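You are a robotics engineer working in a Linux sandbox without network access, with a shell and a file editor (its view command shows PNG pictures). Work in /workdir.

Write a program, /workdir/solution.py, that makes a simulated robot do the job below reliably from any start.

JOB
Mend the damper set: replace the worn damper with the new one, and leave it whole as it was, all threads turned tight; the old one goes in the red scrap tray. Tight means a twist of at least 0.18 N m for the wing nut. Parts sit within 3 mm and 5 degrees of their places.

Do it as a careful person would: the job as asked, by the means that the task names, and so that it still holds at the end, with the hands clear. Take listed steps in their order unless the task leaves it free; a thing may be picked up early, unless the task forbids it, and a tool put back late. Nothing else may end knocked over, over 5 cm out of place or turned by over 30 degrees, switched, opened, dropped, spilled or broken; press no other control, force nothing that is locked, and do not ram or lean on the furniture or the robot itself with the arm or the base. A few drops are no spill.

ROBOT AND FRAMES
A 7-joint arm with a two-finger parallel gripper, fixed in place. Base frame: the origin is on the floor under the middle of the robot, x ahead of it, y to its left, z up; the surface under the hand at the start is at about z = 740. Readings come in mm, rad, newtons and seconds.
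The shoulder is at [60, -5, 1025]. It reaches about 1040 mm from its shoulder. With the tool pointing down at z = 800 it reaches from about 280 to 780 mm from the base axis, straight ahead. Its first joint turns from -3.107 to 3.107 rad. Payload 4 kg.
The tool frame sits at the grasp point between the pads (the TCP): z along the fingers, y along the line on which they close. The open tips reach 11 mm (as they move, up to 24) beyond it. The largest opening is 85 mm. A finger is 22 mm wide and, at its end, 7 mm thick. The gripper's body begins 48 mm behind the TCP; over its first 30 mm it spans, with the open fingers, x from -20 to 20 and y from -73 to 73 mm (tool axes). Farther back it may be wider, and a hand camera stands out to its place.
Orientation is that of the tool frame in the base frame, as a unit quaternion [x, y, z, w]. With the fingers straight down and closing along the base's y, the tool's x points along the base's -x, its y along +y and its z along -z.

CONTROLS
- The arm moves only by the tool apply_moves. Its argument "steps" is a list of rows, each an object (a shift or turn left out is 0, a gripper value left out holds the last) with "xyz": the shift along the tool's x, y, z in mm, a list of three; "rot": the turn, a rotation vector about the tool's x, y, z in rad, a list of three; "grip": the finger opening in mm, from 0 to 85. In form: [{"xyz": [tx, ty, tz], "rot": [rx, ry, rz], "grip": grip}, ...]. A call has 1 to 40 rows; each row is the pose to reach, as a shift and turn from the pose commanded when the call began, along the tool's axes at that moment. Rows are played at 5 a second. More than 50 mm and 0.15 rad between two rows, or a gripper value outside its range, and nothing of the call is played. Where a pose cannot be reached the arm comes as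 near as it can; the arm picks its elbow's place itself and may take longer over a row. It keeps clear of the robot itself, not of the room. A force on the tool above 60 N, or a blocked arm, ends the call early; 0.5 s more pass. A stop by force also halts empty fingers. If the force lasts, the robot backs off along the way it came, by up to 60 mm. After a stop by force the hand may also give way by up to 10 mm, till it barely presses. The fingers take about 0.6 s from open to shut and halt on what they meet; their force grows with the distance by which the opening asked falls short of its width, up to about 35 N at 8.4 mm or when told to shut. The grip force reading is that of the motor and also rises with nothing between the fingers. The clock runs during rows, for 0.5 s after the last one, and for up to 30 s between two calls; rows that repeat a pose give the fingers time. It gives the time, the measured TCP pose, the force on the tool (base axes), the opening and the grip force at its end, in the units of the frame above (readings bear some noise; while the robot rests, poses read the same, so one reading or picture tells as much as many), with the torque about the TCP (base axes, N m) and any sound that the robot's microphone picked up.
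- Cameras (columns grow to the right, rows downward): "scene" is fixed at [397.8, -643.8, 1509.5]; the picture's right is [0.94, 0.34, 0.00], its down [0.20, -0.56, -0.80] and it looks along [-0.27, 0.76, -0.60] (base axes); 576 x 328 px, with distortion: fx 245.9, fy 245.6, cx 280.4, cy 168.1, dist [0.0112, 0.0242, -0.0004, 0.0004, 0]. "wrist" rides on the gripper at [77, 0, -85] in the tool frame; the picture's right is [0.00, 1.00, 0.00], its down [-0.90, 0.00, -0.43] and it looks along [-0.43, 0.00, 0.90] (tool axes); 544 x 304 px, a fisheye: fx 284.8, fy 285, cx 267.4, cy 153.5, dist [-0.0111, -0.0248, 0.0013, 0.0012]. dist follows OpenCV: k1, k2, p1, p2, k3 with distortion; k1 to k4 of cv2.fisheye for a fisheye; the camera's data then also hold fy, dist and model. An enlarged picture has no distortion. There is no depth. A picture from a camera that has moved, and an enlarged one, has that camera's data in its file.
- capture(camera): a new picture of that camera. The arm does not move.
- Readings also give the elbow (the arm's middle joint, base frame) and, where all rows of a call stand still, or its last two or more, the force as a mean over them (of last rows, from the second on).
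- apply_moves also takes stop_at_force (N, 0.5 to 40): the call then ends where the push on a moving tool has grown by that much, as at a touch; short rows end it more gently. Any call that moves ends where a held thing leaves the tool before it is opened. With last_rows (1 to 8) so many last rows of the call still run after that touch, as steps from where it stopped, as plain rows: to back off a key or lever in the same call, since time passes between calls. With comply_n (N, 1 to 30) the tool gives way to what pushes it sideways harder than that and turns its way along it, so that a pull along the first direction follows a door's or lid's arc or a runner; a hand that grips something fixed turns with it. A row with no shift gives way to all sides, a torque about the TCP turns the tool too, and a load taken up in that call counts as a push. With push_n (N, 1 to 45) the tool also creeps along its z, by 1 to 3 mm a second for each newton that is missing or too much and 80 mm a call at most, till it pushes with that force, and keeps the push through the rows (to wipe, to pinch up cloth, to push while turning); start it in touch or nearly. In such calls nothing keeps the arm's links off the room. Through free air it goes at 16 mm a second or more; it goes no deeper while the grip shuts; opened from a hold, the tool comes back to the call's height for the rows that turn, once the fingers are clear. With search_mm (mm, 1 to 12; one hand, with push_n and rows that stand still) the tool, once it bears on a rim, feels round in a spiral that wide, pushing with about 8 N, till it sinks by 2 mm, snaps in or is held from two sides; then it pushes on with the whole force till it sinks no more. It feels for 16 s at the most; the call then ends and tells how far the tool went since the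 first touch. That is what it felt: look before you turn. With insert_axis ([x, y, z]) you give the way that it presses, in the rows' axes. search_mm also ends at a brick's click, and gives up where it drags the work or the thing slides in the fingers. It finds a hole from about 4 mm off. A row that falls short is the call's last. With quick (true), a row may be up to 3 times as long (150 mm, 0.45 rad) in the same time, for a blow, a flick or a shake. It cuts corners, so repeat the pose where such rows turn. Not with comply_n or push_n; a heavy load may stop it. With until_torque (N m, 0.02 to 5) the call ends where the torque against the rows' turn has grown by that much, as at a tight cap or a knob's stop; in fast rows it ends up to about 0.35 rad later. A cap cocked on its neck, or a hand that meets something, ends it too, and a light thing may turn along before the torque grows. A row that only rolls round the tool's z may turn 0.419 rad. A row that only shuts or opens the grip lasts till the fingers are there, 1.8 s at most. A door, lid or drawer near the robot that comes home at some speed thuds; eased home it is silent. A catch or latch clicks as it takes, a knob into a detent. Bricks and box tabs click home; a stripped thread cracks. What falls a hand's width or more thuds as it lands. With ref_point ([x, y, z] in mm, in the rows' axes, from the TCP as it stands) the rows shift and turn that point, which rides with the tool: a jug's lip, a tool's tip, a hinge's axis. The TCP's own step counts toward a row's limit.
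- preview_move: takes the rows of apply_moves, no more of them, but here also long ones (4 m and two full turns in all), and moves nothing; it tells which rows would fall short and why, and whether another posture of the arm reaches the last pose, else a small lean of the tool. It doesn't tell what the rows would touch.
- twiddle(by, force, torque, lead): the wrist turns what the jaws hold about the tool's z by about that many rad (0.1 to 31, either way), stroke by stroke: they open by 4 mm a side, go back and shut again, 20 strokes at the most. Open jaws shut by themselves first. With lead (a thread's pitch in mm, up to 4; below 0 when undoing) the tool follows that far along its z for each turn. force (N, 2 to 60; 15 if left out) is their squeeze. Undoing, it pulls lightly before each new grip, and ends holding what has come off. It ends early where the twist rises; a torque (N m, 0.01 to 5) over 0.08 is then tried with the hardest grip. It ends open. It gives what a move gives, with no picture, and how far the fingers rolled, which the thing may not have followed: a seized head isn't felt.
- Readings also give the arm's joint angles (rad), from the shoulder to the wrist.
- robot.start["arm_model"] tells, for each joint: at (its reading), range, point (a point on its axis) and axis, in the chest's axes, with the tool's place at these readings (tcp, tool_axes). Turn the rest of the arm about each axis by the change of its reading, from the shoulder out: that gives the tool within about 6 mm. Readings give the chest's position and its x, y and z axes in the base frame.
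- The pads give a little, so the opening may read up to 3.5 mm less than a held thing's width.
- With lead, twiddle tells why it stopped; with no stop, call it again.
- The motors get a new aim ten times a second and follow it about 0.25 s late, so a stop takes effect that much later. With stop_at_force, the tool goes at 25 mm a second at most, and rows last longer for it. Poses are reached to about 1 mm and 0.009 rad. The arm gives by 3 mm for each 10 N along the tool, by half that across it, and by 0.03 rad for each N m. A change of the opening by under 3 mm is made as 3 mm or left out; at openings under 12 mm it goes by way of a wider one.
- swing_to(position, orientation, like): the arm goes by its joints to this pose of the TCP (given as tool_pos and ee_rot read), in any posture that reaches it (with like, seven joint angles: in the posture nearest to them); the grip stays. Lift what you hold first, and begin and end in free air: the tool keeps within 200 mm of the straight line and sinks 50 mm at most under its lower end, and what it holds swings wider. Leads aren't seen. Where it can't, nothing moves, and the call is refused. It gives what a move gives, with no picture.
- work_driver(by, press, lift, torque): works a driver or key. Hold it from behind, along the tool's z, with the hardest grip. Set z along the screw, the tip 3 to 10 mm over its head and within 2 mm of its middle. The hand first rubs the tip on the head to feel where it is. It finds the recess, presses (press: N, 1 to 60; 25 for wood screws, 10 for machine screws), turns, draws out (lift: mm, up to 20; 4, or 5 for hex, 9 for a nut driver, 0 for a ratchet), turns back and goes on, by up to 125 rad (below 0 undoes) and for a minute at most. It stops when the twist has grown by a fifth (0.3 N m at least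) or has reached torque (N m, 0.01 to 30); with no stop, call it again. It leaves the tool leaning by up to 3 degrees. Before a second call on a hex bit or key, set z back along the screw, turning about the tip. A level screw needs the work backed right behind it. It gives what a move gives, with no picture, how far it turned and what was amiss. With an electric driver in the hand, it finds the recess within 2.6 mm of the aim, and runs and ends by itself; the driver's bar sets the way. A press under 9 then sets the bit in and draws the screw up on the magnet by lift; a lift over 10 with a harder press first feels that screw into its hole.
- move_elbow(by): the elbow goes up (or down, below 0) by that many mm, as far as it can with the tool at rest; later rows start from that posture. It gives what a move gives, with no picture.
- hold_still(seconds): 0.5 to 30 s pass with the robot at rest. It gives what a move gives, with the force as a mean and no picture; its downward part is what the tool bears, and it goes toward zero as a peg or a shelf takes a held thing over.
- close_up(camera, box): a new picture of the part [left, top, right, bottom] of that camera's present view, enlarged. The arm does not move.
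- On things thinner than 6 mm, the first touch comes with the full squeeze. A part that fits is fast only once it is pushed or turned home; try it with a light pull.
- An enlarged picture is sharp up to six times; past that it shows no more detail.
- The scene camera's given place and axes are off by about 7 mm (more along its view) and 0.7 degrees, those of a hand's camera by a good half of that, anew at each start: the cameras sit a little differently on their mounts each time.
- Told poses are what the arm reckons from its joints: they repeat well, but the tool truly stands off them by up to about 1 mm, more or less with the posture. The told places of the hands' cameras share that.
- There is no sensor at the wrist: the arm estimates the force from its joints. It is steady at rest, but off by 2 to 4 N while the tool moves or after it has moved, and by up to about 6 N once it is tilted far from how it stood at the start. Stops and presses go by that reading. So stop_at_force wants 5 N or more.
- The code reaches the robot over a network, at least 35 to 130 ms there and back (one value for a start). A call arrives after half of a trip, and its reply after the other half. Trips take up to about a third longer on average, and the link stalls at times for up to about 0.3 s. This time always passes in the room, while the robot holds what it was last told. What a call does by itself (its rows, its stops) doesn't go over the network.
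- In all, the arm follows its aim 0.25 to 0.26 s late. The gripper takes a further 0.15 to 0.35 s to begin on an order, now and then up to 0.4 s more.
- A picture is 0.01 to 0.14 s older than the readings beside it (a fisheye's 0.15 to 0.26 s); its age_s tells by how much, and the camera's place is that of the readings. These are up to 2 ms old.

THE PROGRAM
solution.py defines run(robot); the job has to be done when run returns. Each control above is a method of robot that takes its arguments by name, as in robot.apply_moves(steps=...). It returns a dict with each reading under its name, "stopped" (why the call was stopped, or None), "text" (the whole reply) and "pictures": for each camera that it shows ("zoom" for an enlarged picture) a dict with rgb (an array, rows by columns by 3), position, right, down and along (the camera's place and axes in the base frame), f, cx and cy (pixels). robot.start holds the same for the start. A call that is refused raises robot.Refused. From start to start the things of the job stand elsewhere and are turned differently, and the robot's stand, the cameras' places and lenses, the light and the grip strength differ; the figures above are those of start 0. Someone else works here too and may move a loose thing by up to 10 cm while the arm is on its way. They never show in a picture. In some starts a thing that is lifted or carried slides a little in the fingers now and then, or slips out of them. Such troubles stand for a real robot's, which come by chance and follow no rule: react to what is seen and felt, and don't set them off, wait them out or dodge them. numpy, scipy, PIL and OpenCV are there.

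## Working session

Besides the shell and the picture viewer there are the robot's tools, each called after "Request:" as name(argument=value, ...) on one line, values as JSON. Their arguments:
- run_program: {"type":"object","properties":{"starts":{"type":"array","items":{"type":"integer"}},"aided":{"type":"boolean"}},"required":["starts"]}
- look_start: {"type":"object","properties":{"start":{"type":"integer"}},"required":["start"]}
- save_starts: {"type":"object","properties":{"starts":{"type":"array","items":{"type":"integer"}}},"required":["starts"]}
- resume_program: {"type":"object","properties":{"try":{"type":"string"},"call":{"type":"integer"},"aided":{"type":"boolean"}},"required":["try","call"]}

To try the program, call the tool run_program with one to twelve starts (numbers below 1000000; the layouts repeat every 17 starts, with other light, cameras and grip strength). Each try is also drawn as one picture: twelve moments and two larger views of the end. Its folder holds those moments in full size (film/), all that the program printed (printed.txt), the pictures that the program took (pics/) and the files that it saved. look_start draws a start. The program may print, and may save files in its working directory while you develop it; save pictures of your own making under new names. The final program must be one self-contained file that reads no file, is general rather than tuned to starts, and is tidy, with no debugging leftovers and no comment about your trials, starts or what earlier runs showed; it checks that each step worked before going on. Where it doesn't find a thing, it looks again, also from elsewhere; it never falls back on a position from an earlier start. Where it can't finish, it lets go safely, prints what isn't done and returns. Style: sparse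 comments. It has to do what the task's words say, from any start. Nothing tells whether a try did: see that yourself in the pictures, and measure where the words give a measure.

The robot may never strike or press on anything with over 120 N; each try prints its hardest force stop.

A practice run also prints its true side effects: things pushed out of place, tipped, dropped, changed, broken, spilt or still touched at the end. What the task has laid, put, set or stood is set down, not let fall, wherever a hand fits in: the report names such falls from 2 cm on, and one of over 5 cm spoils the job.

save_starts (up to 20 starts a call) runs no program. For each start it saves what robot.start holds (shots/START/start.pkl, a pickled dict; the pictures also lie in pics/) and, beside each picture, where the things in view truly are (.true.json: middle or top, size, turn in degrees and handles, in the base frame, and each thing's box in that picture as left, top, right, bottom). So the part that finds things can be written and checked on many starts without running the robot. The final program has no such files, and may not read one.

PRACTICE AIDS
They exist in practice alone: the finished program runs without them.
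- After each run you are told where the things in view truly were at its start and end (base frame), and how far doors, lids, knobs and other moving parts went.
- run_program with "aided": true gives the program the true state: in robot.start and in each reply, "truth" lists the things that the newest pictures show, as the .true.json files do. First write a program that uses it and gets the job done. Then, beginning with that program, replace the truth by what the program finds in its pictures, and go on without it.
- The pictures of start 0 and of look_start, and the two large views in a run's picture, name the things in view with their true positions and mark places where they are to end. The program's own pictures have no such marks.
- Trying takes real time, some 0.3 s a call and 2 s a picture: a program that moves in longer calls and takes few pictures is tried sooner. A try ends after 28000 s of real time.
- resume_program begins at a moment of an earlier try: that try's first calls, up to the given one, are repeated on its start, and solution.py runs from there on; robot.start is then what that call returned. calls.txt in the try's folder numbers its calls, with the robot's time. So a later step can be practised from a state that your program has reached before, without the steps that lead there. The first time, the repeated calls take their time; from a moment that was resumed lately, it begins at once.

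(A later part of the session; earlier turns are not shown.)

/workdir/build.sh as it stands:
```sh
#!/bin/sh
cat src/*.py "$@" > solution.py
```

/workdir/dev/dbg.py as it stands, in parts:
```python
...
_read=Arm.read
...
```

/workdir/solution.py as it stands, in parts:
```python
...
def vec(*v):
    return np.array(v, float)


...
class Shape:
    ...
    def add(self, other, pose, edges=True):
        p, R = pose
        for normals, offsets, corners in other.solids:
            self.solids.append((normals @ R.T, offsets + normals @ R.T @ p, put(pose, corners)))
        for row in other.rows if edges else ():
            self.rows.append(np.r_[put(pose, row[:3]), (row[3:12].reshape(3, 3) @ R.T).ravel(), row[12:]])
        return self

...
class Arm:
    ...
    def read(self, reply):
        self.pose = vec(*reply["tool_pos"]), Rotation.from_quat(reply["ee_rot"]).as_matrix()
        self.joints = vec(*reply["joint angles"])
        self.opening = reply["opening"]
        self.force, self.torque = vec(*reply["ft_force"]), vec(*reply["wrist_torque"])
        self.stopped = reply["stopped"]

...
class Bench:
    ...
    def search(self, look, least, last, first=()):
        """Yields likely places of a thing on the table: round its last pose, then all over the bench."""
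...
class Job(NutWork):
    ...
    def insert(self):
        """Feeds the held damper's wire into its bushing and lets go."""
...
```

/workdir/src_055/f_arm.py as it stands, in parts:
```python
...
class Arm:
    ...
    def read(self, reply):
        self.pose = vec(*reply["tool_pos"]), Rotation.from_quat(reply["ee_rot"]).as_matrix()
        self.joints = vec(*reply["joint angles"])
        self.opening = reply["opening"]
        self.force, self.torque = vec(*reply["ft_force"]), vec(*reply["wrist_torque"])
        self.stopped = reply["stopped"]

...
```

```bash
cd /workdir && cat src/j_job.py; cat dev/dbg.py
```

```text
# ---------------------------------------------------------------- wing nuts

TIGHT = 0.45  # N m; well over the twist asked for, since the reading is rough


class NutWork(Handling):
    def stud(self, i, height=STUD_TOP):
        return chain(self.frame, (vec(0, (2 * i - 1) * STUD_Y, height), np.eye(3)))

    def see_nut(self, i):
        """The pose of the nut on a stud, or None where there is none."""
        seat = self.stud(i, RAIL_TOP)
        shots = self.look_round(seat[0] + 8 * EZ, 24, 170)
        guesses = [(seat[0] + lift * EZ, turn(yaw * EZ)) for lift, yaw in lattice([0, 4], np.arange(12) * PI / 12)]
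        pose, score = best_fit(shots, NUT, guesses, (1, 1, 2.5, 0.01, 0.01, 0.15), 3)
        return pose if score > 0.45 else None

    def reach_nut(self, nut, seat, twist):
        """Brings the open fingers round a nut on its stud, with the hand as near to that twist as may be."""
        self.note(nut, seat)
        nut.astray = True
        grasps = [nut_grasp(seat, flip) for flip in (0, PI)]
        self.reach_for(nut, min(grasps, key=lambda grasp: abs(self.arm.model.twist(grasp) - twist)), nut.opening)

    def is_threaded(self):
        """Tries the nut in the fingers with a light pull."""
        arm, before = self.arm, self.arm.pose[0][2]
        home = arm.aim
        arm.line(raised(home, before - home[0][2] + 3), 1.5)
        fast = arm.pose[0][2] - before < 1.5
        if fast:
            arm.line(home)
        return fast

    def beside(self, i):
        """A place next to a stud, so that a nut need not be carried over the strings."""
        stud = put(inverse(self.bench), self.stud(i)[0])
        place = put(self.bench, vec(-50, 1.5 * stud[1], STUD_TOP + NUT_GRIP + 10))
        return place, pointing(heading(place - self.arm.model.shoulder) + PI / 2)

    def unscrew(self, nut):
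        """Turns a nut up in half turns till it comes away; the fingers are open round it."""
        arm = self.arm
        for _ in range(24):
            width = self.close_on(nut, nut.width)
            angle = PI / 2 - arm.model.twist(arm.aim)
            arm.spin(angle, THREAD_PITCH * angle / (2 * PI))
            if not self.is_threaded():
                nut.pose = chain(arm.pose, (NUT_GRIP * EZ, pointing(0)))
                return self.hold(nut, width)
            arm.grip(nut.opening)
            arm.spin(-PI)
        raise Trouble("a wing nut does not come off")

    def nut_off(self, i):
        nut, seat = self.nuts[i], self.see_nut(i)
        nut.near = put(inverse(self.bench), self.beside(i)[0]) * EY - 190 * EX
        if seat:
            nut.pose = seat
            nut.spot = self.free_spot(nut)
            self.reach_nut(nut, seat, -1.0)
            self.unscrew(nut)
            self.arm.rise(12)
            self.arm.go(self.beside(i))
            self.put_down(nut)
        elif not nut.pose:
            raise Trouble("a wing nut cannot be made out")
        elif nut.astray:
            with suppress(Trouble):  # it may be easier to get at once the rail has been moved
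                self.attempt(self.park, nut, tries=3)

    def start_nut(self, i):
        """Sets the held nut on its stud and gives it its first half turn."""
        arm, nut, stud = self.arm, self.nuts[i], self.stud(i)
        R = pointing(arm.model.bearing(stud) + PI / 2)
        aside = stud[0] + NUT_GRIP * EZ - 20 * R[:, 0], R
        arm.go(arm.lifted(aside, aside[0][2] + 10))
        shot = arm.snap(np.vstack([put(arm.pose, arm.load), square(stud[0], 10)]))
        if not self.look_in_hand(nut, shot) or norm(nut.grip[1][:2, 2]) > 0.07 or norm(nut.grip[0][:2]) > 1.5:
            raise Trouble("a wing nut has shifted in the fingers")
        stud, score = fit([shot], STUD, stud, (1.5, 1.5, 0.2, 0.003, 0.003, 0.003), (3, 2, 1, 0.6, 0.4),
                          [(NUT, chain(arm.pose, nut.grip))])
        if score < 0.35:
            raise Trouble("a stud cannot be made out")
        goal = stud[0] - R @ nut.grip[0], R
        arm.line(raised(goal, 4), 5.0)
        arm.settle(raised(goal, 4), 0.2)
        arm.lower(raised(goal, -3), 1.0)
        arm.aim = vec(*goal[0][:2], arm.pose[0][2] - 0.5), R
        arm.spin(-PI, -THREAD_PITCH / 2, 0.3, until_torque=TIGHT)
        if not self.is_threaded():
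            arm.rise(12)
            raise Trouble("a wing nut does not catch its thread")
        self.let_go(nut, nut.opening)
        arm.rise(1.5)

    def screw_down(self, nut):
        """Turns a started nut down in half turns till it is tight; the fingers are open round it."""
        arm = self.arm
        for _ in range(20):
            if arm.model.twist(arm.aim) < -0.8:
                arm.spin(PI)
            self.close_on(nut, nut.width)
            angle = -PI / 2 - arm.model.twist(arm.aim)
            arm.spin(angle, THREAD_PITCH * angle / (2 * PI), 0.3, until_torque=TIGHT)
            seated = arm.stopped
            if seated:
                arm.spin(-0.16, step=0.08)
            twist = arm.torque[2]
            arm.grip(nut.opening)
            if seated and twist - arm.torque[2] > TIGHT:
                return
        raise Trouble("a wing nut does not come tight")

    def nut_on(self, i):
        arm, nut = self.arm, self.nuts[i]
        seat = nut.astray and self.see_nut(i)
        if seat:
            self.reach_nut(nut, seat, 1.0)
        else:
            self.fetch(nut)
            arm.go(self.beside(i))
            self.start_nut(i)
        self.screw_down(nut)
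        arm.rise(20)
        seat = self.see_nut(i)
        if not seat or seat[0][2] > self.stud(i, RAIL_TOP)[0][2] + 2:
            raise Trouble("a wing nut is not down on the rail")
        self.note(nut, seat)


# ---------------------------------------------------------------- the job

class Job(NutWork):
    def prepare(self):
        self.find_set()
        self.slot = self.worn_slot(self.calibrate())
        self.before = self.survey()
        self.draw_plan(self.before)
        self.rail.side = 1 if (self.frame[0] - self.arm.model.shoulder) @ self.frame[1][:, 1] > 0 else -1

    def worn_slot(self, shots):
        """The worn damper's head is paler and redder than the others."""
        looks = []
        for slot in SLOTS:
            seen = []
            for shot in shots:
                points = put(slot, lattice([-18, -14, 14, 18], [-3, 0, 3], [10]))
                points = put(self.frame, points[~self.model[0].hides(put(inverse(self.frame), shot.eye), points, -0.5)])
                seen += list(lookup(shot.logs, shot.project(points[shot.sees(points)])) @ [2, 0, 1])
            looks.append(np.median(seen))
        if np.diff(np.sort(looks))[-1] < 0.3:
            raise Trouble("no damper looks worn")
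        return int(np.argmax(looks))

    def ready_damper(self):
        """Lays the new damper ready before the set is opened, and keeps the room that the hand will need."""
        hand = put(self.lay_ready(self.new), hand_points(round(self.new.opening)))
        self.reserved = hand[hand[:, 2] < TABLE + 90]

    def rail_seated(self):
        seat = raised(self.frame, RAIL_SEAT)
        shots = self.inspect(self.rail, seat)
        pose, score = best_fit(shots, RAIL, [seat], (1.5, 1.5, 2, 0.02, 0.03, 0.02), 4)
        pose = self.rail.orient(pose, shots)
        return score > 0.5 and norm(put(pose, RAIL.corners) - put(seat, RAIL.corners)).max() < 6

    def rail_off(self):
        rail = self.rail
        if self.rail_on or rail.astray and self.rail_seated():
            self.note(rail, raised(self.frame, RAIL_SEAT))
            rail.spot = self.free_spot(rail)
            self.take(rail, rail.ready_grasps()[0])
            self.rail_on = False
            self.arm.rise(32, 4.0)
            self.put_down(rail)
        elif rail.astray:
            self.park(rail)

    def seated(self, pose):
        p, R = chain(inverse(chain(self.frame, SLOTS[self.slot])), pose)
        return norm(p) < 3.5 and norm(rotvec(R)) < 0.08

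    def see_in_slot(self):
        """The pose of the damper in the worn one's slot, or None where only wood and strings show there."""
        seat = chain(self.frame, SLOTS[self.slot])
        shots = self.look_round(seat[0] + 5 * EZ, 50, 170)
        pose, score = best_fit(shots, DAMPER, [raised(seat, z) for z in range(0, 31, 6)], (2, 2, 4, 0.05, 0.05, 0.05), 4,
                               [self.model])
        head = put(pose, lattice(np.arange(-24, 25, 4), [-3, 0, 3], [6]))
        wood = np.mean([shot.colour("gold", head) for shot in shots])
        return pose if wood < 0.17 and score > (0.35 if self.seated(pose) else 0.5) else None

    def clear_of_strings(self, tool):
        tips = put(chain(inverse(self.frame), tool), hand_points(54))
        return raised(tool, max(0, STRING_TOP + 1 - tips[:, 2].min()))

    def draw_out(self, part, pose):
        self.note(part, pose)
        self.take(part, self.clear_of_strings(end_grasp(pose, -0.6, depth=5)))
        self.arm.rise(74, 5.0)

    def in_tray(self, pose):
        return (abs(put(chain(inverse(self.tray), pose), DAMPER.corners)) < [64, 74, 60]).all()

    def worn_out(self):
        worn = self.worn
        self.slots = tuple(i for i in self.slots if i != self.slot)
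        shot, pose = self.find_tray(), self.see_in_slot()
        if pose:
            self.draw_out(worn, pose)
        elif not worn.pose:
            raise Trouble("the worn damper cannot be made out")
        else:
            shots = self.find(worn)
            try:
                self.pick_up(worn, shots)
            except Trouble:
                if self.holding or not self.in_tray(worn.pose):
                    raise
        if self.holding:
            self.lay(worn, raised(self.tray, TRAY_FLOOR), [shot])
        if self.find_tray().colour("red", put(worn.pose, DAMPER.body[:100])).mean() > 0.6 or not self.in_tray(worn.pose):
            worn.astray = True
            self.find(worn)
            if not self.in_tray(worn.pose):
                raise Trouble("the worn damper is not in the tray")

    def aim_at(self, part, seat, height, points):
        """Brings the held part over its seat in the set, by a picture that shows both. Returns the seat."""
        arm = self.arm
        shot = arm.snap(put(self.frame, points))
        if not self.look_in_hand(part, shot):
            raise Trouble(f"the {part.name} cannot be made out in the fingers")
        frame, score = fit([shot], *self.model, (1.5, 1.5, 0.5, 0.002, 0.002, 0.008), (2.5, 1.5, 1, 0.7, 0.5),
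                           [(part.shape, chain(arm.pose, part.grip))])
        if score < 0.3:
            raise Trouble("the set is not where it was")
        seat = chain(frame, seat)
        goal = chain(raised(seat, height), inverse(part.grip))
        arm.line(arm.lifted(goal, arm.aim[0][2]), 5.0)
        arm.line(goal, 5.0)
        arm.settle(goal)
        return seat

    def insert(self):
        """Feeds the held damper's wire into its bushing and lets go."""
        arm, new, slot = self.arm, self.new, SLOTS[self.slot]
        self.look_in_hand(new)
        arm.go(chain(raised(chain(self.frame, slot), 76), inverse(new.grip)))
        for x, y in ((0, 0), (0, 0), (0, 2.5), (0, -2.5), (2, 0), (-2, 0)):
            seat = self.aim_at(new, (slot[0] + [x, y, 0], slot[1]), 36, put(slot, lattice([-40, 40], [-14, 0], [-30, 88])))
            if arm.lower(self.clear_of_strings(chain(seat, inverse(new.grip))), 1.5) < 10:
                self.let_go(new, new.opening)
                return arm.rise(40)
            arm.rise(45)
        raise Trouble("the new damper's wire does not find its bushing")

    def new_in(self):
        new = self.new
        pose = new.astray and self.see_in_slot()
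        if not (pose and self.seated(pose)):
            if pose:
                self.draw_out(new, pose)
            else:
                self.fetch(new)
            self.reserved = self.reserved[:0]
            self.insert()
            pose = self.see_in_slot()
            if not (pose and self.seated(pose)):
                raise Trouble("the new damper does not sit in its place")
        new.pose, self.slots = None, tuple(range(len(SLOTS)))

    def rail_back(self):
        arm, rail, seat = self.arm, self.rail, (RAIL_SEAT * EZ, np.eye(3))
        if not (rail.astray and self.rail_seated()):
            self.fetch(rail)
            self.look_in_hand(rail)
            arm.go(chain(raised(chain(self.frame, seat), 30), inverse(rail.grip)))
            for _ in range(2):
                place = self.aim_at(rail, seat, 22, lattice([-70, 70], [-125, 125], [100]))
            if arm.lower(chain(raised(place, -2), inverse(rail.grip)), 1.5) > 9:
                raise Trouble("the rail does not go over its studs")
            self.let_go(rail, rail.opening)
            arm.rise(35)
            if not self.rail_seated():
                raise Trouble("the rail does not sit in its place")
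        rail.pose, self.rail_on = None, True


def run(robot):
    job = Job(robot)
    steps = [("finding the damper set", job.prepare), ("laying the new damper ready", job.ready_damper),
             ("taking off the first wing nut", job.nut_off, 0), ("taking off the second wing nut", job.nut_off, 1),
             ("taking off the rail", job.rail_off), ("putting the worn damper in the tray", job.worn_out),
             ("putting in the new damper", job.new_in), ("putting back the rail", job.rail_back),
             ("tightening the first wing nut", job.nut_on, 0), ("tightening the second wing nut", job.nut_on, 1)]
    for done, (_, step, *args) in enumerate(steps):
        try:
            job.attempt(step, *args)
        except Trouble as trouble:
            print(f"Stopped, since {trouble}. Not done: {', '.join(name for name, *_ in steps[done:])}.")
            break
    else:
        print("The damper set is mended.")
    job.withdraw()


import pickle, json, time, os, sys, traceback, io
np.set_printoptions(suppress=True,precision=2,linewidth=200)
_n=[0]; _log=open('log.txt','w'); _t=[0]; _cnt=[0]; LIMIT=[2600]; _last_truth=[None]; _job=[None]; HOOKS=[]
def log(*a):
    print(f'[{_cnt[0]} {_t[0]:.0f}s]',*a,file=_log); _log.flush()
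def caller(k=2,n=3):
    f=sys._getframe(k); names=[]
    while f and len(names)<n:
        if not f.f_code.co_name.startswith(('<','_')): names.append(f.f_code.co_name)
        f=f.f_back
    return '<'.join(names)
_CACHED=('tone','logs','paint','green','lit')
def keep(shot,name):
    _n[0]+=1
    d=dict(shot.__dict__); [d.pop(k,None) for k in _CACHED]; d['mount']=shot.mount.copy(); shot.no=_n[0]
    pickle.dump(d,open(f'{_n[0]:03d}_{name}.pkl','wb'))
    return shot
def state(arm,tag):
    log(tag,'p',arm.pose[0],'err',arm.pose[0]-arm.aim[0],np.degrees(rotvec(arm.pose[1]@arm.aim[1].T)),'F',arm.force,'T',arm.torque,'g',arm.opening,'q',arm.joints,(arm.stopped or '')[:150])
def ps(P): return f'{P[0].round(1)} up{P[1][2].round(2)} hd{np.degrees(heading(P[1][:,0])):.0f}' if P else 'None'
_fits=[]
def _wrap(obj,name,after):
    get=(lambda: obj[name]) if isinstance(obj,dict) else (lambda: getattr(obj,name))
    f=get()
    def _w(*a,**k):
        r=f(*a,**k); after(r,*a,**k); return r
    _w.__name__=name
    obj.__setitem__(name,_w) if isinstance(obj,dict) else setattr(obj,name,_w)
def _shape_name(s): return next((k for k in('DAMPER','NUT','RAIL','STUD','TRAY') if globals()[k] is s),'SET')
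def _fit(r,shots,shape,pose,*a,**k):
    c=caller(2)
    if c.startswith('best_fit'): return
    _fitlog(r,shots,shape,c,pose)
def _fitlog(r,shots,shape,c,pose=None):
    log('  fit',c,_shape_name(shape),[getattr(s,'no',0) for s in shots],round(float(r[1]),2),ps(r[0]),*(('d',(r[0][0]-pose[0]).round(1),np.degrees(rotvec(r[0][1]@pose[1].T)).round(1)) if pose else ()))
    _fits.append((_cnt[0],c,_shape_name(shape),[(getattr(s,'no',0),s.tool) for s in shots],r)); pickle.dump(_fits,open('fits.pickle','wb'))
_wrap(globals(),'fit',_fit)
_wrap(globals(),'best_fit',lambda r,shots,shape,*a,**k:_fitlog(r,shots,shape,'best:'+caller(2)))
_wrap(globals(),'scan',lambda r,shot,*a,**k:log('  scan',caller(2),getattr(shot,'no',0),[(round(float(s),2),p[0][:2].round()) for s,p in r]))
_wrap(globals(),'likely_poses',lambda r,shape,sense,c,*a,**k:log('  likely',c.round(),round(float(r[1]),2),ps(r[0][0])))
_wrap(Arm,'snap',lambda r,*a,**k:keep(r,caller(2).split('<')[0]))
_wrap(Arm,'lower',lambda r,arm,*a,**k:state(arm,f'lower {caller(2)} left {r:.1f}'))
_wrap(Arm,'swing',lambda r,arm,*a,**k:state(arm,f'SWING {caller(2)}'))
_wrap(Arm,'spin',lambda r,arm,*a,**k:state(arm,f'spin {a[0]:.2f} {r:.2f}'))
_wrap(Arm,'grip',lambda r,arm,*a,**k:a[0]==0 and state(arm,'shut'))
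_wrap(Arm,'go',lambda r,arm,*a,**k:(abs(arm.joints[2])>.7 or norm(arm.pose[0]-arm.aim[0])>1.5) and state(arm,'go '+caller(2)))
_wrap(Bench,'free_spot',lambda r,b,part,*a,**k:log('spot',part.name,r[0].round(),put(inverse(b.bench),r[0]).round(),round(wrap(heading(r[1][:,0])-b.ahead),1)))
_wrap(Bench,'looks_bare',lambda r,b,part,spot:r or log('NOT BARE',spot[0].round()))
_wrap(Handling,'let_go',lambda r,b,part,*a,**k:log('let go',part.name,ps(part.pose)))
_wrap(Handling,'find',lambda r,b,part:(log('found',part.name,ps(part.pose)),truth_log(b,'',(part.name,'damper '+part.name))))
_wrap(Handling,'locate',lambda r,b,part:log('LOCATED',part.name,ps(r and r[0])))
_wrap(Handling,'way_to_lay',lambda r,b,part,*a:log('way',part.name,ps(r),'tool z',chain(r,inverse(part.grip))[1][:,2].round(2)))
_wrap(Handling,'hold',lambda r,b,part,w:log('hold',caller(2),part.name,w,'tool z',b.arm.pose[1][:,2].round(2)))
_wrap(Job,'rail_seated',lambda r,b:log('rail seated',r))
_wrap(Job,'seated',lambda r,b,pose:log('seated',r,*(x.round(3) for x in (lambda q:(q[0],rotvec(q[1])))(chain(inverse(chain(b.frame,SLOTS[b.slot])),pose)))))
_read=Arm.read
def _r(self,reply):
    _read(self,reply); _t[0]=reply['t']
    if reply.get('sound') or 'ound' in reply.get('text','') and 'round' not in reply.get('text',''): log('SOUND',reply.get('sound'),reply['text'][-300:])
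    if reply['stopped'] and 'push on the tool' not in reply['stopped']: log('STOP',caller(2),reply['stopped'][:200])
Arm.read=_r
_ti=Trouble.__init__
def _tinit(self,*a): _ti(self,*a); log('TROUBLE',caller(2,4),*a)
Trouble.__init__=_tinit
class Counted:
    def __init__(s,r): s.__dict__['r']=r
    def __getattr__(s,k):
        v=getattr(s.r,k)
        if k in('start','Refused'): return v
        def f(**kw):
            if _cnt[0]>LIMIT[0]: raise RuntimeError('too many calls')
            for h in HOOKS: h(k,kw)
            try: r=v(**kw)
            except s.r.Refused as e:
                log('REFUSED',k,str(e)[:160]); raise
            _cnt[0]+=1
            if r.get('truth') and r.get('pictures'): _last_truth[0]=r['truth']
            return r
        return f
class _P(pickle.Pickler):
    def persistent_id(s,o):
        if isinstance(o,type) and globals().get(o.__name__) is o and o.__module__==Shape.__module__: return o.__name__
        if isinstance(o,Shape) and _shape_name(o)!='SET': return _shape_name(o)
        if isinstance(o,Counted): return 'robot'
Shot.__getstate__=lambda s:{k:v for k,v in s.__dict__.items() if k not in _CACHED or caller(1,1)!='save'}
def save(job,tag):
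    _P(open(f'state_{tag}_{_cnt[0]}.pickle','wb')).dump(job); log('SAVED',tag)
def restore(robot,f):
    class U(pickle.Unpickler):
        def persistent_load(s,n): return robot if n=='robot' else globals()[n]
    job=U(open(f,'rb')).load()
    _cnt[0]=int(f.split('_')[-1].split('.')[0]); _job[0]=job
    return job
def truth_log(job,tag,names):
    for t in _last_truth[0] or []:
        if t['name'] in names: log('  TRUE',tag,t['name'],t.get('centre'),t.get('yaw'),t.get('tilt'))
_wrap(Job,'see_in_slot',lambda r,j:truth_log(j,'slot',('new damper','worn damper')))
_wrap(Arm,'grip',lambda r,arm,*a,**k:caller(2).startswith('screw_down') and log('  opened',arm.torque[2]))
_att=Handling.attempt
STEP=[None]
def _attempt(self,step,*a,**k):
    _job[0]=self; top=not k
    if top: STEP[0]=step.__name__+''.join(map(str,a))
    log('STEP',step.__name__,[getattr(x,'name',x) for x in a]); r=_att(self,step,*a,**k)
    if top: save(self,STEP[0])
    return r
Handling.attempt=_attempt
_run=run
def run(robot): _run(Counted(robot))
_wrap(Shot,'colour',lambda r,s,name,p:caller(2).startswith(('worn_out','see_in_slot')) and log('  colour',name,round(float(r.mean()),2)))

_wrap(Handling,'best_shove',lambda r,b,part,*a:log('SHOVE',part.name,r[0],r[1] and (ps(r[1][0]),r[1][1][0]-r[1][0][0])))
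def upgrade(job):
    job.arm.barred=getattr(job.arm,"barred",[])
    job.parts=(*job.nuts,job.rail,job.new,job.worn)
    for p in job.parts: p.spot=(p.spot,job.bench[1]) if isinstance(p.spot,np.ndarray) else p.spot
    for p in job.parts: p.shunned=getattr(p,"shunned",[])
    for p in job.parts:
        if not hasattr(p,'first'): p.first=next((q for s,q in job.marks if s is p.shape),None)
    if hasattr(job,'marks'):
        job.rail.first=raised(job.frame,RAIL_SEAT) if not job.rail_on else None
        job.worn.first=chain(job.frame,SLOTS[job.slot]) if job.worn.pose else None
        for i,n in enumerate(job.nuts): n.first=n.pose and job.stud(i,RAIL_TOP)
    return job
def rejoin(robot,f,cnt):
    job=upgrade(restore(Counted(robot),f)); st=dict(robot.start); st.setdefault('stopped',None)
    job.arm.read(st); job.arm.aim=job.arm.pose; _cnt[0]=cnt; return job
```

```bash
cd /workdir && rm -rf src_056 && cp -r src src_056 && ./build.sh && python3 - <<'E'
import ast,re,collections
s=open('solution.py').read()
t=ast.parse(s)
defs=[]
for n in ast.walk(t):
    if isinstance(n,(ast.FunctionDef,ast.ClassDef)): defs.append(n.name)
for n in t.body:
    if isinstance(n,ast.Assign):
        for x in ast.walk(n.targets[0]):
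            if isinstance(x,ast.Name): defs.append(x.id)
    if isinstance(n,(ast.Import,ast.ImportFrom)):
        defs+= [a.asname or a.name for a in n.names]
for d in sorted(set(defs)):
    if len(re.findall(r'\b'+re.escape(d)+r'\b',s))<2: print('unused',d)
attrs=collections.Counter()
st=set()
for n in ast.walk(t):
    if isinstance(n,ast.Attribute):
        if isinstance(n.ctx,ast.Store): st.add(n.attr)
        else: attrs[n.attr]+=1
print('stored never read',[a for a in st if not attrs[a]])
print(len(s.splitlines()), max(map(len,s.splitlines())))
print([l for l in s.splitlines() if re.search(r'\bopen\(|truth|pickle|print\(|imwrite|sleep',l)])
E
tail -c 200 solution.py | od -c | tail -3; python3 -m pyflakes solution.py 2>&1 | head; md5sum solution.py
```

```text
unused run
stored never read ['force']
2029 133
['            print(f"Stopped, since {trouble}. Not done: {\', \'.join(name for name, *_ in steps[done:])}.")', '        print("The damper set is mended.")']
0000260   d   .   "   )  \n                   j   o   b   .   w   i   t
0000300   h   d   r   a   w   (   )  \n
0000310
python3.13: No module named pyflakes
be9686e749aac907ceac1da776889c6e  solution.py
```

```bash
cd /workdir && python3 - <<'E'
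import sys; sys.path.insert(0,'dev')
s=open('src/f_arm.py').read()
s=s.replace('''        self.force, self.torque = vec(*reply["ft_force"]), vec(*reply["wrist_torque"])\n''','''        self.torque = vec(*reply["wrist_torque"])\n''')
open('src/f_arm.py','w').write(s)
s=open('dev/dbg.py').read()
s=s.replace("_read(self,reply); _t[0]=reply['t']","_read(self,reply); _t[0]=reply['t']; self.force=vec(*reply['ft_force'])")
open('dev/dbg.py','w').write(s)
E
./build.sh && grep -n "force" solution.py; python3 -c "import solution" && md5sum solution.py && rm -rf __pycache__
```

```text
854:        """Goes through the poses. Returns False where a force, a torque or the arm's reach ended the way."""
876:            if self.line(goal, step, stop_at_force=6) and self.lag < 1.5:
1586:        if arm.lower(start, 3.0) > 3 or not arm.line(end, 3.0, stop_at_force=9):
aca98cf78b46fc877f6f7c65c0ebad1e  solution.py
```

Request:
run_program(starts=[100,101,102,103,104,105,106,107,108,109,110,111])

```text
start 100: the program ran to its end; ended at 5529 s after 3184 calls; force stops 0; side effects: none; picture: runs/057_start100/film.png
truly, at the start (base frame, mm): damper middle [630.0, 382.0, 802.0], turned -90.0 degrees; damper middle [630.0, 353.0, 802.0], turned -90.0 degrees; damper middle [630.0, 324.0, 802.0], turned -90.0 degrees; new damper middle [635.0, 62.0, 764.0], turned -65.0 degrees; damper middle [630.0, 266.0, 802.0], turned -90.0 degrees; damper middle [630.0, 237.0, 802.0], turned -90.0 degrees; damper rail middle [630.0, 310.0, 848.0], turned -90.0 degrees; wing nut middle [630.0, 418.0, 865.0], turned -90.0 degrees; wing nut middle [630.0, 202.0, 865.0], turned -90.0 degrees; worn damper middle [630.0, 295.0, 802.0], turned -90.0 degrees; red scrap tray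 top [609.0, 570.0, 744.0], turned 69.0 degrees; damper stand middle [537.0, 112.0, 766.0], turned -58.0 degrees; scrap tray middle [609.0, 570.0, 752.0], turned -111.0 degrees
truly, at the end (base frame, mm): damper middle [630.0, 382.0, 802.0], turned -90.0 degrees; damper middle [630.0, 353.0, 802.0], turned -90.0 degrees; damper middle [630.0, 324.0, 802.0], turned -90.0 degrees; new damper middle [630.0, 295.0, 802.0], turned -90.0 degrees; damper middle [630.0, 266.0, 802.0], turned -90.0 degrees; damper middle [630.0, 237.0, 802.0], turned -90.0 degrees; damper rail middle [630.0, 310.0, 848.0], turned -90.0 degrees; wing nut middle [630.0, 418.0, 865.0], turned -125.0 degrees; wing nut middle [630.0, 202.0, 865.0], turned 61.0 degrees; worn damper middle [608.0, 571.0, 755.0], turned 3.0 degrees; red scrap tray top [610.0, 570.0, 744.0], turned 69.0 degrees; scrap tray middle [610.0, 570.0, 752.0], turned -111.0 degrees; leaflet middle [929.0, 405.0, 873.0], turned -85.0 degrees; damper stand middle [537.0, 112.0, 766.0], turned -58.0 degrees
The damper set is mended.

start 101: the program ran to its end; ended at 1451 s after 922 calls; force stops 0; side effects: none; picture: runs/057_start101/film.png
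truly, at the start (base frame, mm): damper middle [580.0, 382.0, 802.0], turned -90.0 degrees; damper middle [580.0, 353.0, 802.0], turned -90.0 degrees; damper middle [580.0, 324.0, 802.0], turned -90.0 degrees; new damper middle [465.0, 163.0, 750.0], turned -116.0 degrees; damper middle [580.0, 266.0, 802.0], turned -90.0 degrees; damper middle [580.0, 237.0, 802.0], turned -90.0 degrees; damper rail middle [580.0, 310.0, 848.0], turned -90.0 degrees; wing nut middle [580.0, 418.0, 865.0], turned -90.0 degrees; wing nut middle [580.0, 202.0, 865.0], turned -90.0 degrees; worn damper middle [580.0, 295.0, 802.0], turned -90.0 degrees; red scrap tray top [550.0, 545.0, 744.0], turned 101.0 degrees
truly, at the end (base frame, mm): damper middle [580.0, 382.0, 802.0], turned -90.0 degrees; damper middle [580.0, 353.0, 802.0], turned -90.0 degrees; damper middle [580.0, 324.0, 802.0], turned -90.0 degrees; new damper middle [580.0, 295.0, 802.0], turned -90.0 degrees; damper middle [580.0, 266.0, 802.0], turned -90.0 degrees; damper middle [580.0, 237.0, 802.0], turned -90.0 degrees; damper rail middle [580.0, 311.0, 848.0], turned -90.0 degrees; wing nut middle [580.0, 418.0, 865.0], turned -113.0 degrees; wing nut middle [580.0, 202.0, 865.0], turned 44.0 degrees; worn damper middle [551.0, 539.0, 755.0], turned -21.0 degrees; red scrap tray top [552.0, 545.0, 744.0], turned 101.0 degrees; scrap tray middle [552.0, 545.0, 752.0], turned -79.0 degrees; leaflet middle [826.0, 305.0, 873.0], turned -86.0 degrees; damper stand middle [578.0, 70.0, 766.0], turned -78.0 degrees
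The damper set is mended.

start 102: the program ran to its end; ended at 1458 s after 928 calls; force stops 0; side effects: none; picture: runs/057_start102/film.png
truly, at the start (base frame, mm): damper middle [580.0, 282.0, 802.0], turned -90.0 degrees; damper middle [580.0, 253.0, 802.0], turned -90.0 degrees; damper middle [580.0, 224.0, 802.0], turned -90.0 degrees; new damper middle [650.0, 60.0, 750.0], turned 94.0 degrees; damper middle [580.0, 166.0, 802.0], turned -90.0 degrees; damper middle [580.0, 137.0, 802.0], turned -90.0 degrees; damper rail middle [580.0, 210.0, 848.0], turned -90.0 degrees; wing nut middle [580.0, 318.0, 865.0], turned -90.0 degrees; wing nut middle [580.0, 102.0, 865.0], turned -90.0 degrees; worn damper middle [580.0, 195.0, 802.0], turned -90.0 degrees; red scrap tray top [577.0, 477.0, 744.0], turned 97.0 degrees
truly, at the end (base frame, mm): damper middle [580.0, 282.0, 802.0], turned -90.0 degrees; damper middle [580.0, 253.0, 802.0], turned -90.0 degrees; damper middle [580.0, 224.0, 802.0], turned -90.0 degrees; new damper middle [580.0, 195.0, 802.0], turned -90.0 degrees; damper middle [580.0, 166.0, 802.0], turned -90.0 degrees; damper middle [580.0, 137.0, 802.0], turned -90.0 degrees; damper rail middle [580.0, 210.0, 848.0], turned -90.0 degrees; wing nut middle [580.0, 318.0, 865.0], turned 62.0 degrees; wing nut middle [580.0, 102.0, 865.0], turned 14.0 degrees; worn damper middle [578.0, 474.0, 755.0], turned -21.0 degrees; red scrap tray top [579.0, 476.0, 744.0], turned 97.0 degrees; scrap tray middle [579.0, 476.0, 752.0], turned -83.0 degrees; leaflet middle [909.0, 173.0, 873.0], turned -88.0 degrees; damper stand middle [624.0, -24.0, 766.0], turned -103.0 degrees
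The damper set is mended.

start 103: the program ran to its end; ended at 1999 s after 1221 calls; force stops 0; side effects: none; picture: runs/057_start103/film.png
truly, at the start (base frame, mm): damper middle [331.0, -580.0, 802.0], turned 180.0 degrees; damper middle [302.0, -580.0, 802.0], turned 180.0 degrees; damper middle [273.0, -580.0, 802.0], turned 180.0 degrees; new damper middle [81.0, -598.0, 751.0], turned -81.0 degrees; damper middle [215.0, -580.0, 802.0], turned 180.0 degrees; damper middle [186.0, -580.0, 802.0], turned 180.0 degrees; damper rail middle [260.0, -580.0, 848.0], turned -180.0 degrees; wing nut middle [368.0, -580.0, 865.0], turned -180.0 degrees; wing nut middle [152.0, -580.0, 865.0], turned -180.0 degrees; worn damper middle [244.0, -580.0, 802.0], turned 180.0 degrees; red scrap tray top [500.0, -514.0, 744.0], turned 23.0 degrees; damper stand middle [66.0, -513.0, 766.0], turned 161.0 degrees; bass key block middle [-107.0, -562.0, 784.0], turned -180.0 degrees; key slip middle [-49.0, -590.0, 757.0], turned -90.0 degrees
truly, at the end (base frame, mm): damper middle [331.0, -580.0, 802.0], turned 180.0 degrees; damper middle [302.0, -580.0, 802.0], turned 180.0 degrees; damper middle [273.0, -580.0, 802.0], turned 180.0 degrees; new damper middle [244.0, -580.0, 802.0], turned 180.0 degrees; damper middle [215.0, -580.0, 802.0], turned 180.0 degrees; damper middle [186.0, -580.0, 802.0], turned 180.0 degrees; damper rail middle [260.0, -581.0, 848.0], turned 180.0 degrees; wing nut middle [368.0, -580.0, 865.0], turned -135.0 degrees; wing nut middle [152.0, -580.0, 865.0], turned -34.0 degrees; worn damper middle [493.0, -517.0, 755.0], turned -126.0 degrees; red scrap tray top [500.0, -514.0, 744.0], turned 23.0 degrees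; scrap tray middle [500.0, -514.0, 752.0], turned -157.0 degrees; leaflet middle [207.0, -870.0, 873.0], turned 170.0 degrees; damper stand middle [66.0, -513.0, 766.0], turned 161.0 degrees
The damper set is mended.

start 104: the program ran to its end; ended at 1349 s after 824 calls; force stops 0; side effects: none; picture: runs/057_start104/film.png
truly, at the start (base frame, mm): damper middle [680.0, 232.0, 802.0], turned -90.0 degrees; damper middle [680.0, 203.0, 802.0], turned -90.0 degrees; damper middle [680.0, 174.0, 802.0], turned -90.0 degrees; new damper middle [700.0, -39.0, 751.0], turned -100.0 degrees; damper middle [680.0, 116.0, 802.0], turned -90.0 degrees; damper middle [680.0, 87.0, 802.0], turned -90.0 degrees; damper rail middle [680.0, 160.0, 848.0], turned -90.0 degrees; wing nut middle [680.0, 268.0, 865.0], turned -90.0 degrees; wing nut middle [680.0, 52.0, 865.0], turned -90.0 degrees; worn damper middle [680.0, 145.0, 802.0], turned -90.0 degrees; red scrap tray top [621.0, 398.0, 744.0], turned 83.0 degrees
truly, at the end (base frame, mm): damper middle [680.0, 232.0, 802.0], turned -90.0 degrees; damper middle [680.0, 203.0, 802.0], turned -90.0 degrees; damper middle [680.0, 174.0, 802.0], turned -90.0 degrees; new damper middle [680.0, 145.0, 802.0], turned -90.0 degrees; damper middle [680.0, 116.0, 802.0], turned -90.0 degrees; damper middle [680.0, 87.0, 802.0], turned -90.0 degrees; damper rail middle [681.0, 160.0, 848.0], turned -90.0 degrees; wing nut middle [680.0, 268.0, 865.0], turned -126.0 degrees; wing nut middle [680.0, 52.0, 865.0], turned -151.0 degrees; worn damper middle [621.0, 395.0, 755.0], turned -25.0 degrees; red scrap tray top [621.0, 398.0, 744.0], turned 83.0 degrees; scrap tray middle [621.0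, 398.0, 752.0], turned -97.0 degrees; leaflet middle [967.0, 211.0, 873.0], turned -90.0 degrees; damper stand middle [745.0, -69.0, 766.0], turned -86.0 degrees
The damper set is mended.

start 105: the program ran to its end; ended at 1586 s after 993 calls; force stops 0; side effects: none; picture: runs/057_start105/film.png
truly, at the start (base frame, mm): damper middle [680.0, 232.0, 802.0], turned -90.0 degrees; damper middle [680.0, 203.0, 802.0], turned -90.0 degrees; damper middle [680.0, 174.0, 802.0], turned -90.0 degrees; new damper middle [565.0, -73.0, 751.0], turned -44.0 degrees; damper middle [680.0, 116.0, 802.0], turned -90.0 degrees; damper middle [680.0, 87.0, 802.0], turned -90.0 degrees; damper rail middle [680.0, 160.0, 848.0], turned -90.0 degrees; wing nut middle [680.0, 268.0, 865.0], turned -90.0 degrees; wing nut middle [680.0, 52.0, 865.0], turned -90.0 degrees; worn damper middle [680.0, 145.0, 802.0], turned -90.0 degrees; red scrap tray top [662.0, 395.0, 744.0], turned 85.0 degrees
truly, at the end (base frame, mm): damper middle [680.0, 232.0, 802.0], turned -90.0 degrees; damper middle [680.0, 203.0, 802.0], turned -90.0 degrees; damper middle [680.0, 174.0, 802.0], turned -90.0 degrees; new damper middle [680.0, 145.0, 802.0], turned -90.0 degrees; damper middle [680.0, 116.0, 802.0], turned -90.0 degrees; damper middle [680.0, 87.0, 802.0], turned -90.0 degrees; damper rail middle [680.0, 160.0, 848.0], turned -90.0 degrees; wing nut middle [680.0, 268.0, 865.0], turned -118.0 degrees; wing nut middle [680.0, 52.0, 865.0], turned 2.0 degrees; worn damper middle [665.0, 389.0, 755.0], turned -33.0 degrees; red scrap tray top [663.0, 395.0, 744.0], turned 85.0 degrees; scrap tray middle [663.0, 395.0, 752.0], turned -95.0 degrees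; leaflet middle [928.0, 232.0, 873.0], turned -97.0 degrees; damper stand middle [702.0, -45.0, 766.0], turned -116.0 degrees
The damper set is mended.

start 106: the program ran to its end; ended at 1345 s after 845 calls; force stops 0; side effects: none; picture: runs/057_start106/film.png
truly, at the start (base frame, mm): damper middle [181.0, -630.0, 802.0], turned 180.0 degrees; damper middle [152.0, -630.0, 802.0], turned 180.0 degrees; damper middle [123.0, -630.0, 802.0], turned 180.0 degrees; new damper middle [-68.0, -717.0, 750.0], turned -49.0 degrees; damper middle [65.0, -630.0, 802.0], turned 180.0 degrees; damper middle [36.0, -630.0, 802.0], turned 180.0 degrees; damper rail middle [110.0, -630.0, 848.0], turned -180.0 degrees; wing nut middle [218.0, -630.0, 865.0], turned -180.0 degrees; wing nut middle [2.0, -630.0, 865.0], turned -180.0 degrees; worn damper middle [94.0, -630.0, 802.0], turned 180.0 degrees; red scrap tray top [358.0, -651.0, 744.0], turned -26.0 degrees; damper stand middle [-132.0, -542.0, 766.0], turned 157.0 degrees
truly, at the end (base frame, mm): damper middle [181.0, -630.0, 802.0], turned 180.0 degrees; damper middle [152.0, -630.0, 802.0], turned 180.0 degrees; damper middle [123.0, -630.0, 802.0], turned 180.0 degrees; new damper middle [95.0, -630.0, 802.0], turned -180.0 degrees; damper middle [65.0, -630.0, 802.0], turned 180.0 degrees; damper middle [36.0, -630.0, 802.0], turned 180.0 degrees; damper rail middle [110.0, -631.0, 848.0], turned 180.0 degrees; wing nut middle [218.0, -630.0, 865.0], turned -33.0 degrees; wing nut middle [2.0, -630.0, 865.0], turned -76.0 degrees; worn damper middle [353.0, -658.0, 755.0], turned -140.0 degrees; red scrap tray top [357.0, -652.0, 744.0], turned -26.0 degrees; scrap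 tray middle [357.0, -652.0, 752.0], turned 154.0 degrees; leaflet middle [51.0, -924.0, 873.0], turned -173.0 degrees; damper stand middle [-132.0, -542.0, 766.0], turned 157.0 degrees
The damper set is mended.

start 107: the program ran to its end; ended at 1794 s after 1090 calls; force stops 0; side effects: none; picture: runs/057_start107/film.png
truly, at the start (base frame, mm): damper middle [630.0, 182.0, 802.0], turned -90.0 degrees; damper middle [630.0, 153.0, 802.0], turned -90.0 degrees; damper middle [630.0, 124.0, 802.0], turned -90.0 degrees; new damper middle [605.0, -85.0, 764.0], turned 16.0 degrees; damper middle [630.0, 66.0, 802.0], turned -90.0 degrees; damper middle [630.0, 37.0, 802.0], turned -90.0 degrees; damper rail middle [630.0, 110.0, 848.0], turned -90.0 degrees; wing nut middle [630.0, 218.0, 865.0], turned -90.0 degrees; wing nut middle [630.0, 2.0, 865.0], turned -90.0 degrees; worn damper middle [630.0, 95.0, 802.0], turned -90.0 degrees; red scrap tray top [525.0, 335.0, 744.0], turned 104.0 degrees
truly, at the end (base frame, mm): damper middle [630.0, 182.0, 802.0], turned -90.0 degrees; damper middle [630.0, 153.0, 802.0], turned -90.0 degrees; damper middle [630.0, 124.0, 802.0], turned -90.0 degrees; new damper middle [630.0, 95.0, 802.0], turned -90.0 degrees; damper middle [630.0, 66.0, 802.0], turned -90.0 degrees; damper middle [630.0, 37.0, 802.0], turned -90.0 degrees; damper rail middle [630.0, 111.0, 848.0], turned -90.0 degrees; wing nut middle [630.0, 218.0, 865.0], turned 33.0 degrees; wing nut middle [630.0, 2.0, 865.0], turned -138.0 degrees; worn damper middle [531.0, 332.0, 755.0], turned -63.0 degrees; red scrap tray top [525.0, 333.0, 744.0], turned 104.0 degrees; scrap tray middle [525.0, 333.0, 752.0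], turned -76.0 degrees; leaflet middle [932.0, 119.0, 873.0], turned -92.0 degrees; damper stand middle [664.0, -117.0, 766.0], turned -57.0 degrees
The damper set is mended.

start 108: the program ran to its end; ended at 1293 s after 822 calls; force stops 0; side effects: none; picture: runs/057_start108/film.png
truly, at the start (base frame, mm): damper middle [381.0, -580.0, 802.0], turned 180.0 degrees; damper middle [352.0, -580.0, 802.0], turned 180.0 degrees; damper middle [323.0, -580.0, 802.0], turned 180.0 degrees; new damper middle [77.0, -585.0, 751.0], turned -65.0 degrees; damper middle [265.0, -580.0, 802.0], turned 180.0 degrees; damper middle [236.0, -580.0, 802.0], turned 180.0 degrees; damper rail middle [310.0, -580.0, 848.0], turned -180.0 degrees; wing nut middle [418.0, -580.0, 865.0], turned -180.0 degrees; wing nut middle [202.0, -580.0, 865.0], turned -180.0 degrees; worn damper middle [294.0, -580.0, 802.0], turned 180.0 degrees; red scrap tray top [581.0, -560.0, 744.0], turned 28.0 degrees
truly, at the end (base frame, mm): damper middle [381.0, -580.0, 802.0], turned 180.0 degrees; damper middle [352.0, -580.0, 802.0], turned 180.0 degrees; damper middle [323.0, -580.0, 802.0], turned 180.0 degrees; new damper middle [295.0, -580.0, 802.0], turned 180.0 degrees; damper middle [265.0, -580.0, 802.0], turned 180.0 degrees; damper middle [236.0, -580.0, 802.0], turned 180.0 degrees; damper rail middle [310.0, -580.0, 848.0], turned 180.0 degrees; wing nut middle [418.0, -580.0, 865.0], turned 164.0 degrees; wing nut middle [202.0, -580.0, 865.0], turned -33.0 degrees; worn damper middle [580.0, -560.0, 755.0], turned -94.0 degrees; red scrap tray top [581.0, -561.0, 744.0], turned 28.0 degrees; scrap tray middle [581.0, -561.0, 752.0],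 turned -152.0 degrees; leaflet middle [446.0, -897.0, 873.0], turned -172.0 degrees; damper stand middle [67.0, -667.0, 766.0], turned 156.0 degrees
The damper set is mended.

start 109: the program ran to its end; ended at 1364 s after 852 calls; force stops 0; side effects: none; picture: runs/057_start109/film.png
truly, at the start (base frame, mm): damper middle [630.0, 382.0, 802.0], turned -90.0 degrees; damper middle [630.0, 353.0, 802.0], turned -90.0 degrees; damper middle [630.0, 324.0, 802.0], turned -90.0 degrees; new damper middle [531.0, 163.0, 751.0], turned 16.0 degrees; damper middle [630.0, 266.0, 802.0], turned -90.0 degrees; damper middle [630.0, 237.0, 802.0], turned -90.0 degrees; damper rail middle [630.0, 310.0, 848.0], turned -90.0 degrees; wing nut middle [630.0, 418.0, 865.0], turned -90.0 degrees; wing nut middle [630.0, 202.0, 865.0], turned -90.0 degrees; worn damper middle [630.0, 295.0, 802.0], turned -90.0 degrees; red scrap tray top [517.0, 552.0, 744.0], turned 70.0 degrees; damper stand middle [631.0, 62.0, 766.0], turned -105.0 degrees; scrap tray middle [517.0, 552.0, 752.0], turned -110.0 degrees
truly, at the end (base frame, mm): damper middle [630.0, 382.0, 802.0], turned -90.0 degrees; damper middle [630.0, 353.0, 802.0], turned -90.0 degrees; damper middle [630.0, 324.0, 802.0], turned -90.0 degrees; new damper middle [630.0, 295.0, 802.0], turned -90.0 degrees; damper middle [630.0, 266.0, 802.0], turned -90.0 degrees; damper middle [630.0, 237.0, 802.0], turned -90.0 degrees; damper rail middle [630.0, 311.0, 848.0], turned -90.0 degrees; wing nut middle [630.0, 418.0, 865.0], turned -109.0 degrees; wing nut middle [630.0, 202.0, 865.0], turned -118.0 degrees; worn damper middle [519.0, 549.0, 755.0], turned -20.0 degrees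; red scrap tray top [519.0, 552.0, 744.0], turned 70.0 degrees; scrap tray middle [519.0, 552.0, 752.0], turned -110.0 degrees; leaflet middle [890.0, 370.0, 873.0], turned -99.0 degrees; damper stand middle [631.0, 62.0, 766.0], turned -105.0 degrees
The damper set is mended.

start 110: the program ran to its end; ended at 1450 s after 895 calls; force stops 0; side effects: none; picture: runs/057_start110/film.png
truly, at the start (base frame, mm): damper middle [680.0, 231.0, 802.0], turned -90.0 degrees; damper middle [680.0, 202.0, 802.0], turned -90.0 degrees; damper middle [680.0, 173.0, 802.0], turned -90.0 degrees; new damper middle [737.0, -10.0, 751.0], turned 74.0 degrees; damper middle [680.0, 115.0, 802.0], turned -90.0 degrees; damper middle [680.0, 86.0, 802.0], turned -90.0 degrees; damper rail middle [680.0, 160.0, 848.0], turned -90.0 degrees; wing nut middle [680.0, 268.0, 865.0], turned -90.0 degrees; wing nut middle [680.0, 52.0, 865.0], turned -90.0 degrees; worn damper middle [680.0, 144.0, 802.0], turned -90.0 degrees; red scrap tray top [718.0, 429.0, 744.0], turned 87.0 degrees
truly, at the end (base frame, mm): damper middle [680.0, 231.0, 802.0], turned -90.0 degrees; damper middle [680.0, 202.0, 802.0], turned -90.0 degrees; damper middle [680.0, 173.0, 802.0], turned -90.0 degrees; new damper middle [680.0, 144.0, 802.0], turned -90.0 degrees; damper middle [680.0, 115.0, 802.0], turned -90.0 degrees; damper middle [680.0, 86.0, 802.0], turned -90.0 degrees; damper rail middle [680.0, 160.0, 848.0], turned -90.0 degrees; wing nut middle [680.0, 268.0, 865.0], turned -135.0 degrees; wing nut middle [680.0, 52.0, 865.0], turned -133.0 degrees; worn damper middle [718.0, 428.0, 755.0], turned -23.0 degrees; red scrap tray top [719.0, 429.0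, 744.0], turned 87.0 degrees; scrap tray middle [719.0, 429.0, 752.0], turned -93.0 degrees; leaflet middle [962.0, 113.0, 873.0], turned -92.0 degrees; damper stand middle [639.0, -59.0, 766.0], turned -127.0 degrees
The damper set is mended.

start 111: the program ran to its end; ended at 1310 s after 823 calls; force stops 0; side effects: none; picture: runs/057_start111/film.png
truly, at the start (base frame, mm): damper middle [580.0, 182.0, 802.0], turned -90.0 degrees; damper middle [580.0, 153.0, 802.0], turned -90.0 degrees; damper middle [580.0, 124.0, 802.0], turned -90.0 degrees; new damper middle [642.0, -96.0, 751.0], turned -109.0 degrees; damper middle [580.0, 66.0, 802.0], turned -90.0 degrees; damper middle [580.0, 37.0, 802.0], turned -90.0 degrees; damper rail middle [580.0, 110.0, 848.0], turned -90.0 degrees; wing nut middle [580.0, 218.0, 865.0], turned -90.0 degrees; wing nut middle [580.0, 2.0, 865.0], turned -90.0 degrees; worn damper middle [580.0, 95.0, 802.0], turned -90.0 degrees; red scrap tray top [461.0, 351.0, 744.0], turned 95.0 degrees; damper stand middle [502.0, -118.0, 766.0], turned -80.0 degrees; scrap tray middle [461.0, 351.0, 752.0], turned -85.0 degrees
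truly, at the end (base frame, mm): damper middle [580.0, 182.0, 802.0], turned -90.0 degrees; damper middle [580.0, 153.0, 802.0], turned -90.0 degrees; damper middle [580.0, 124.0, 802.0], turned -90.0 degrees; new damper middle [580.0, 95.0, 802.0], turned -90.0 degrees; damper middle [580.0, 66.0, 802.0], turned -90.0 degrees; damper middle [580.0, 37.0, 802.0], turned -90.0 degrees; damper rail middle [580.0, 110.0, 848.0], turned -90.0 degrees; wing nut middle [580.0, 218.0, 865.0], turned -114.0 degrees; wing nut middle [580.0, 2.0, 865.0], turned 68.0 degrees; worn damper middle [469.0, 349.0, 755.0], turned -67.0 degrees; red scrap tray top [461.0, 350.0, 744.0], turned 95.0 degrees; scrap tray middle [461.0, 350.0, 752.0], turned -85.0 degrees; leaflet middle [869.0, 86.0, 873.0], turned -93.0 degrees; damper stand middle [502.0, -118.0, 766.0], turned -80.0 degrees
The damper set is mended.
```

```bash
cd /workdir; ls runs/057_start100 | head; wc -l runs/057_start100/calls.txt; head -5 runs/057_start100/calls.txt | cut -c1-300; grep -n -i -E 'torque|left the|thud|crack' runs/057_start100/calls.txt | cut -c1-250 | head -40
```

```text
calls.txt
film
film.png
pics
printed.txt
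solution.py
3184 runs/057_start100/calls.txt
1 1.1 s hold_still
2 1.1 s capture
3 9.0 s apply_moves
4 10.7 s move_elbow
5 11.8 s hold_still
```

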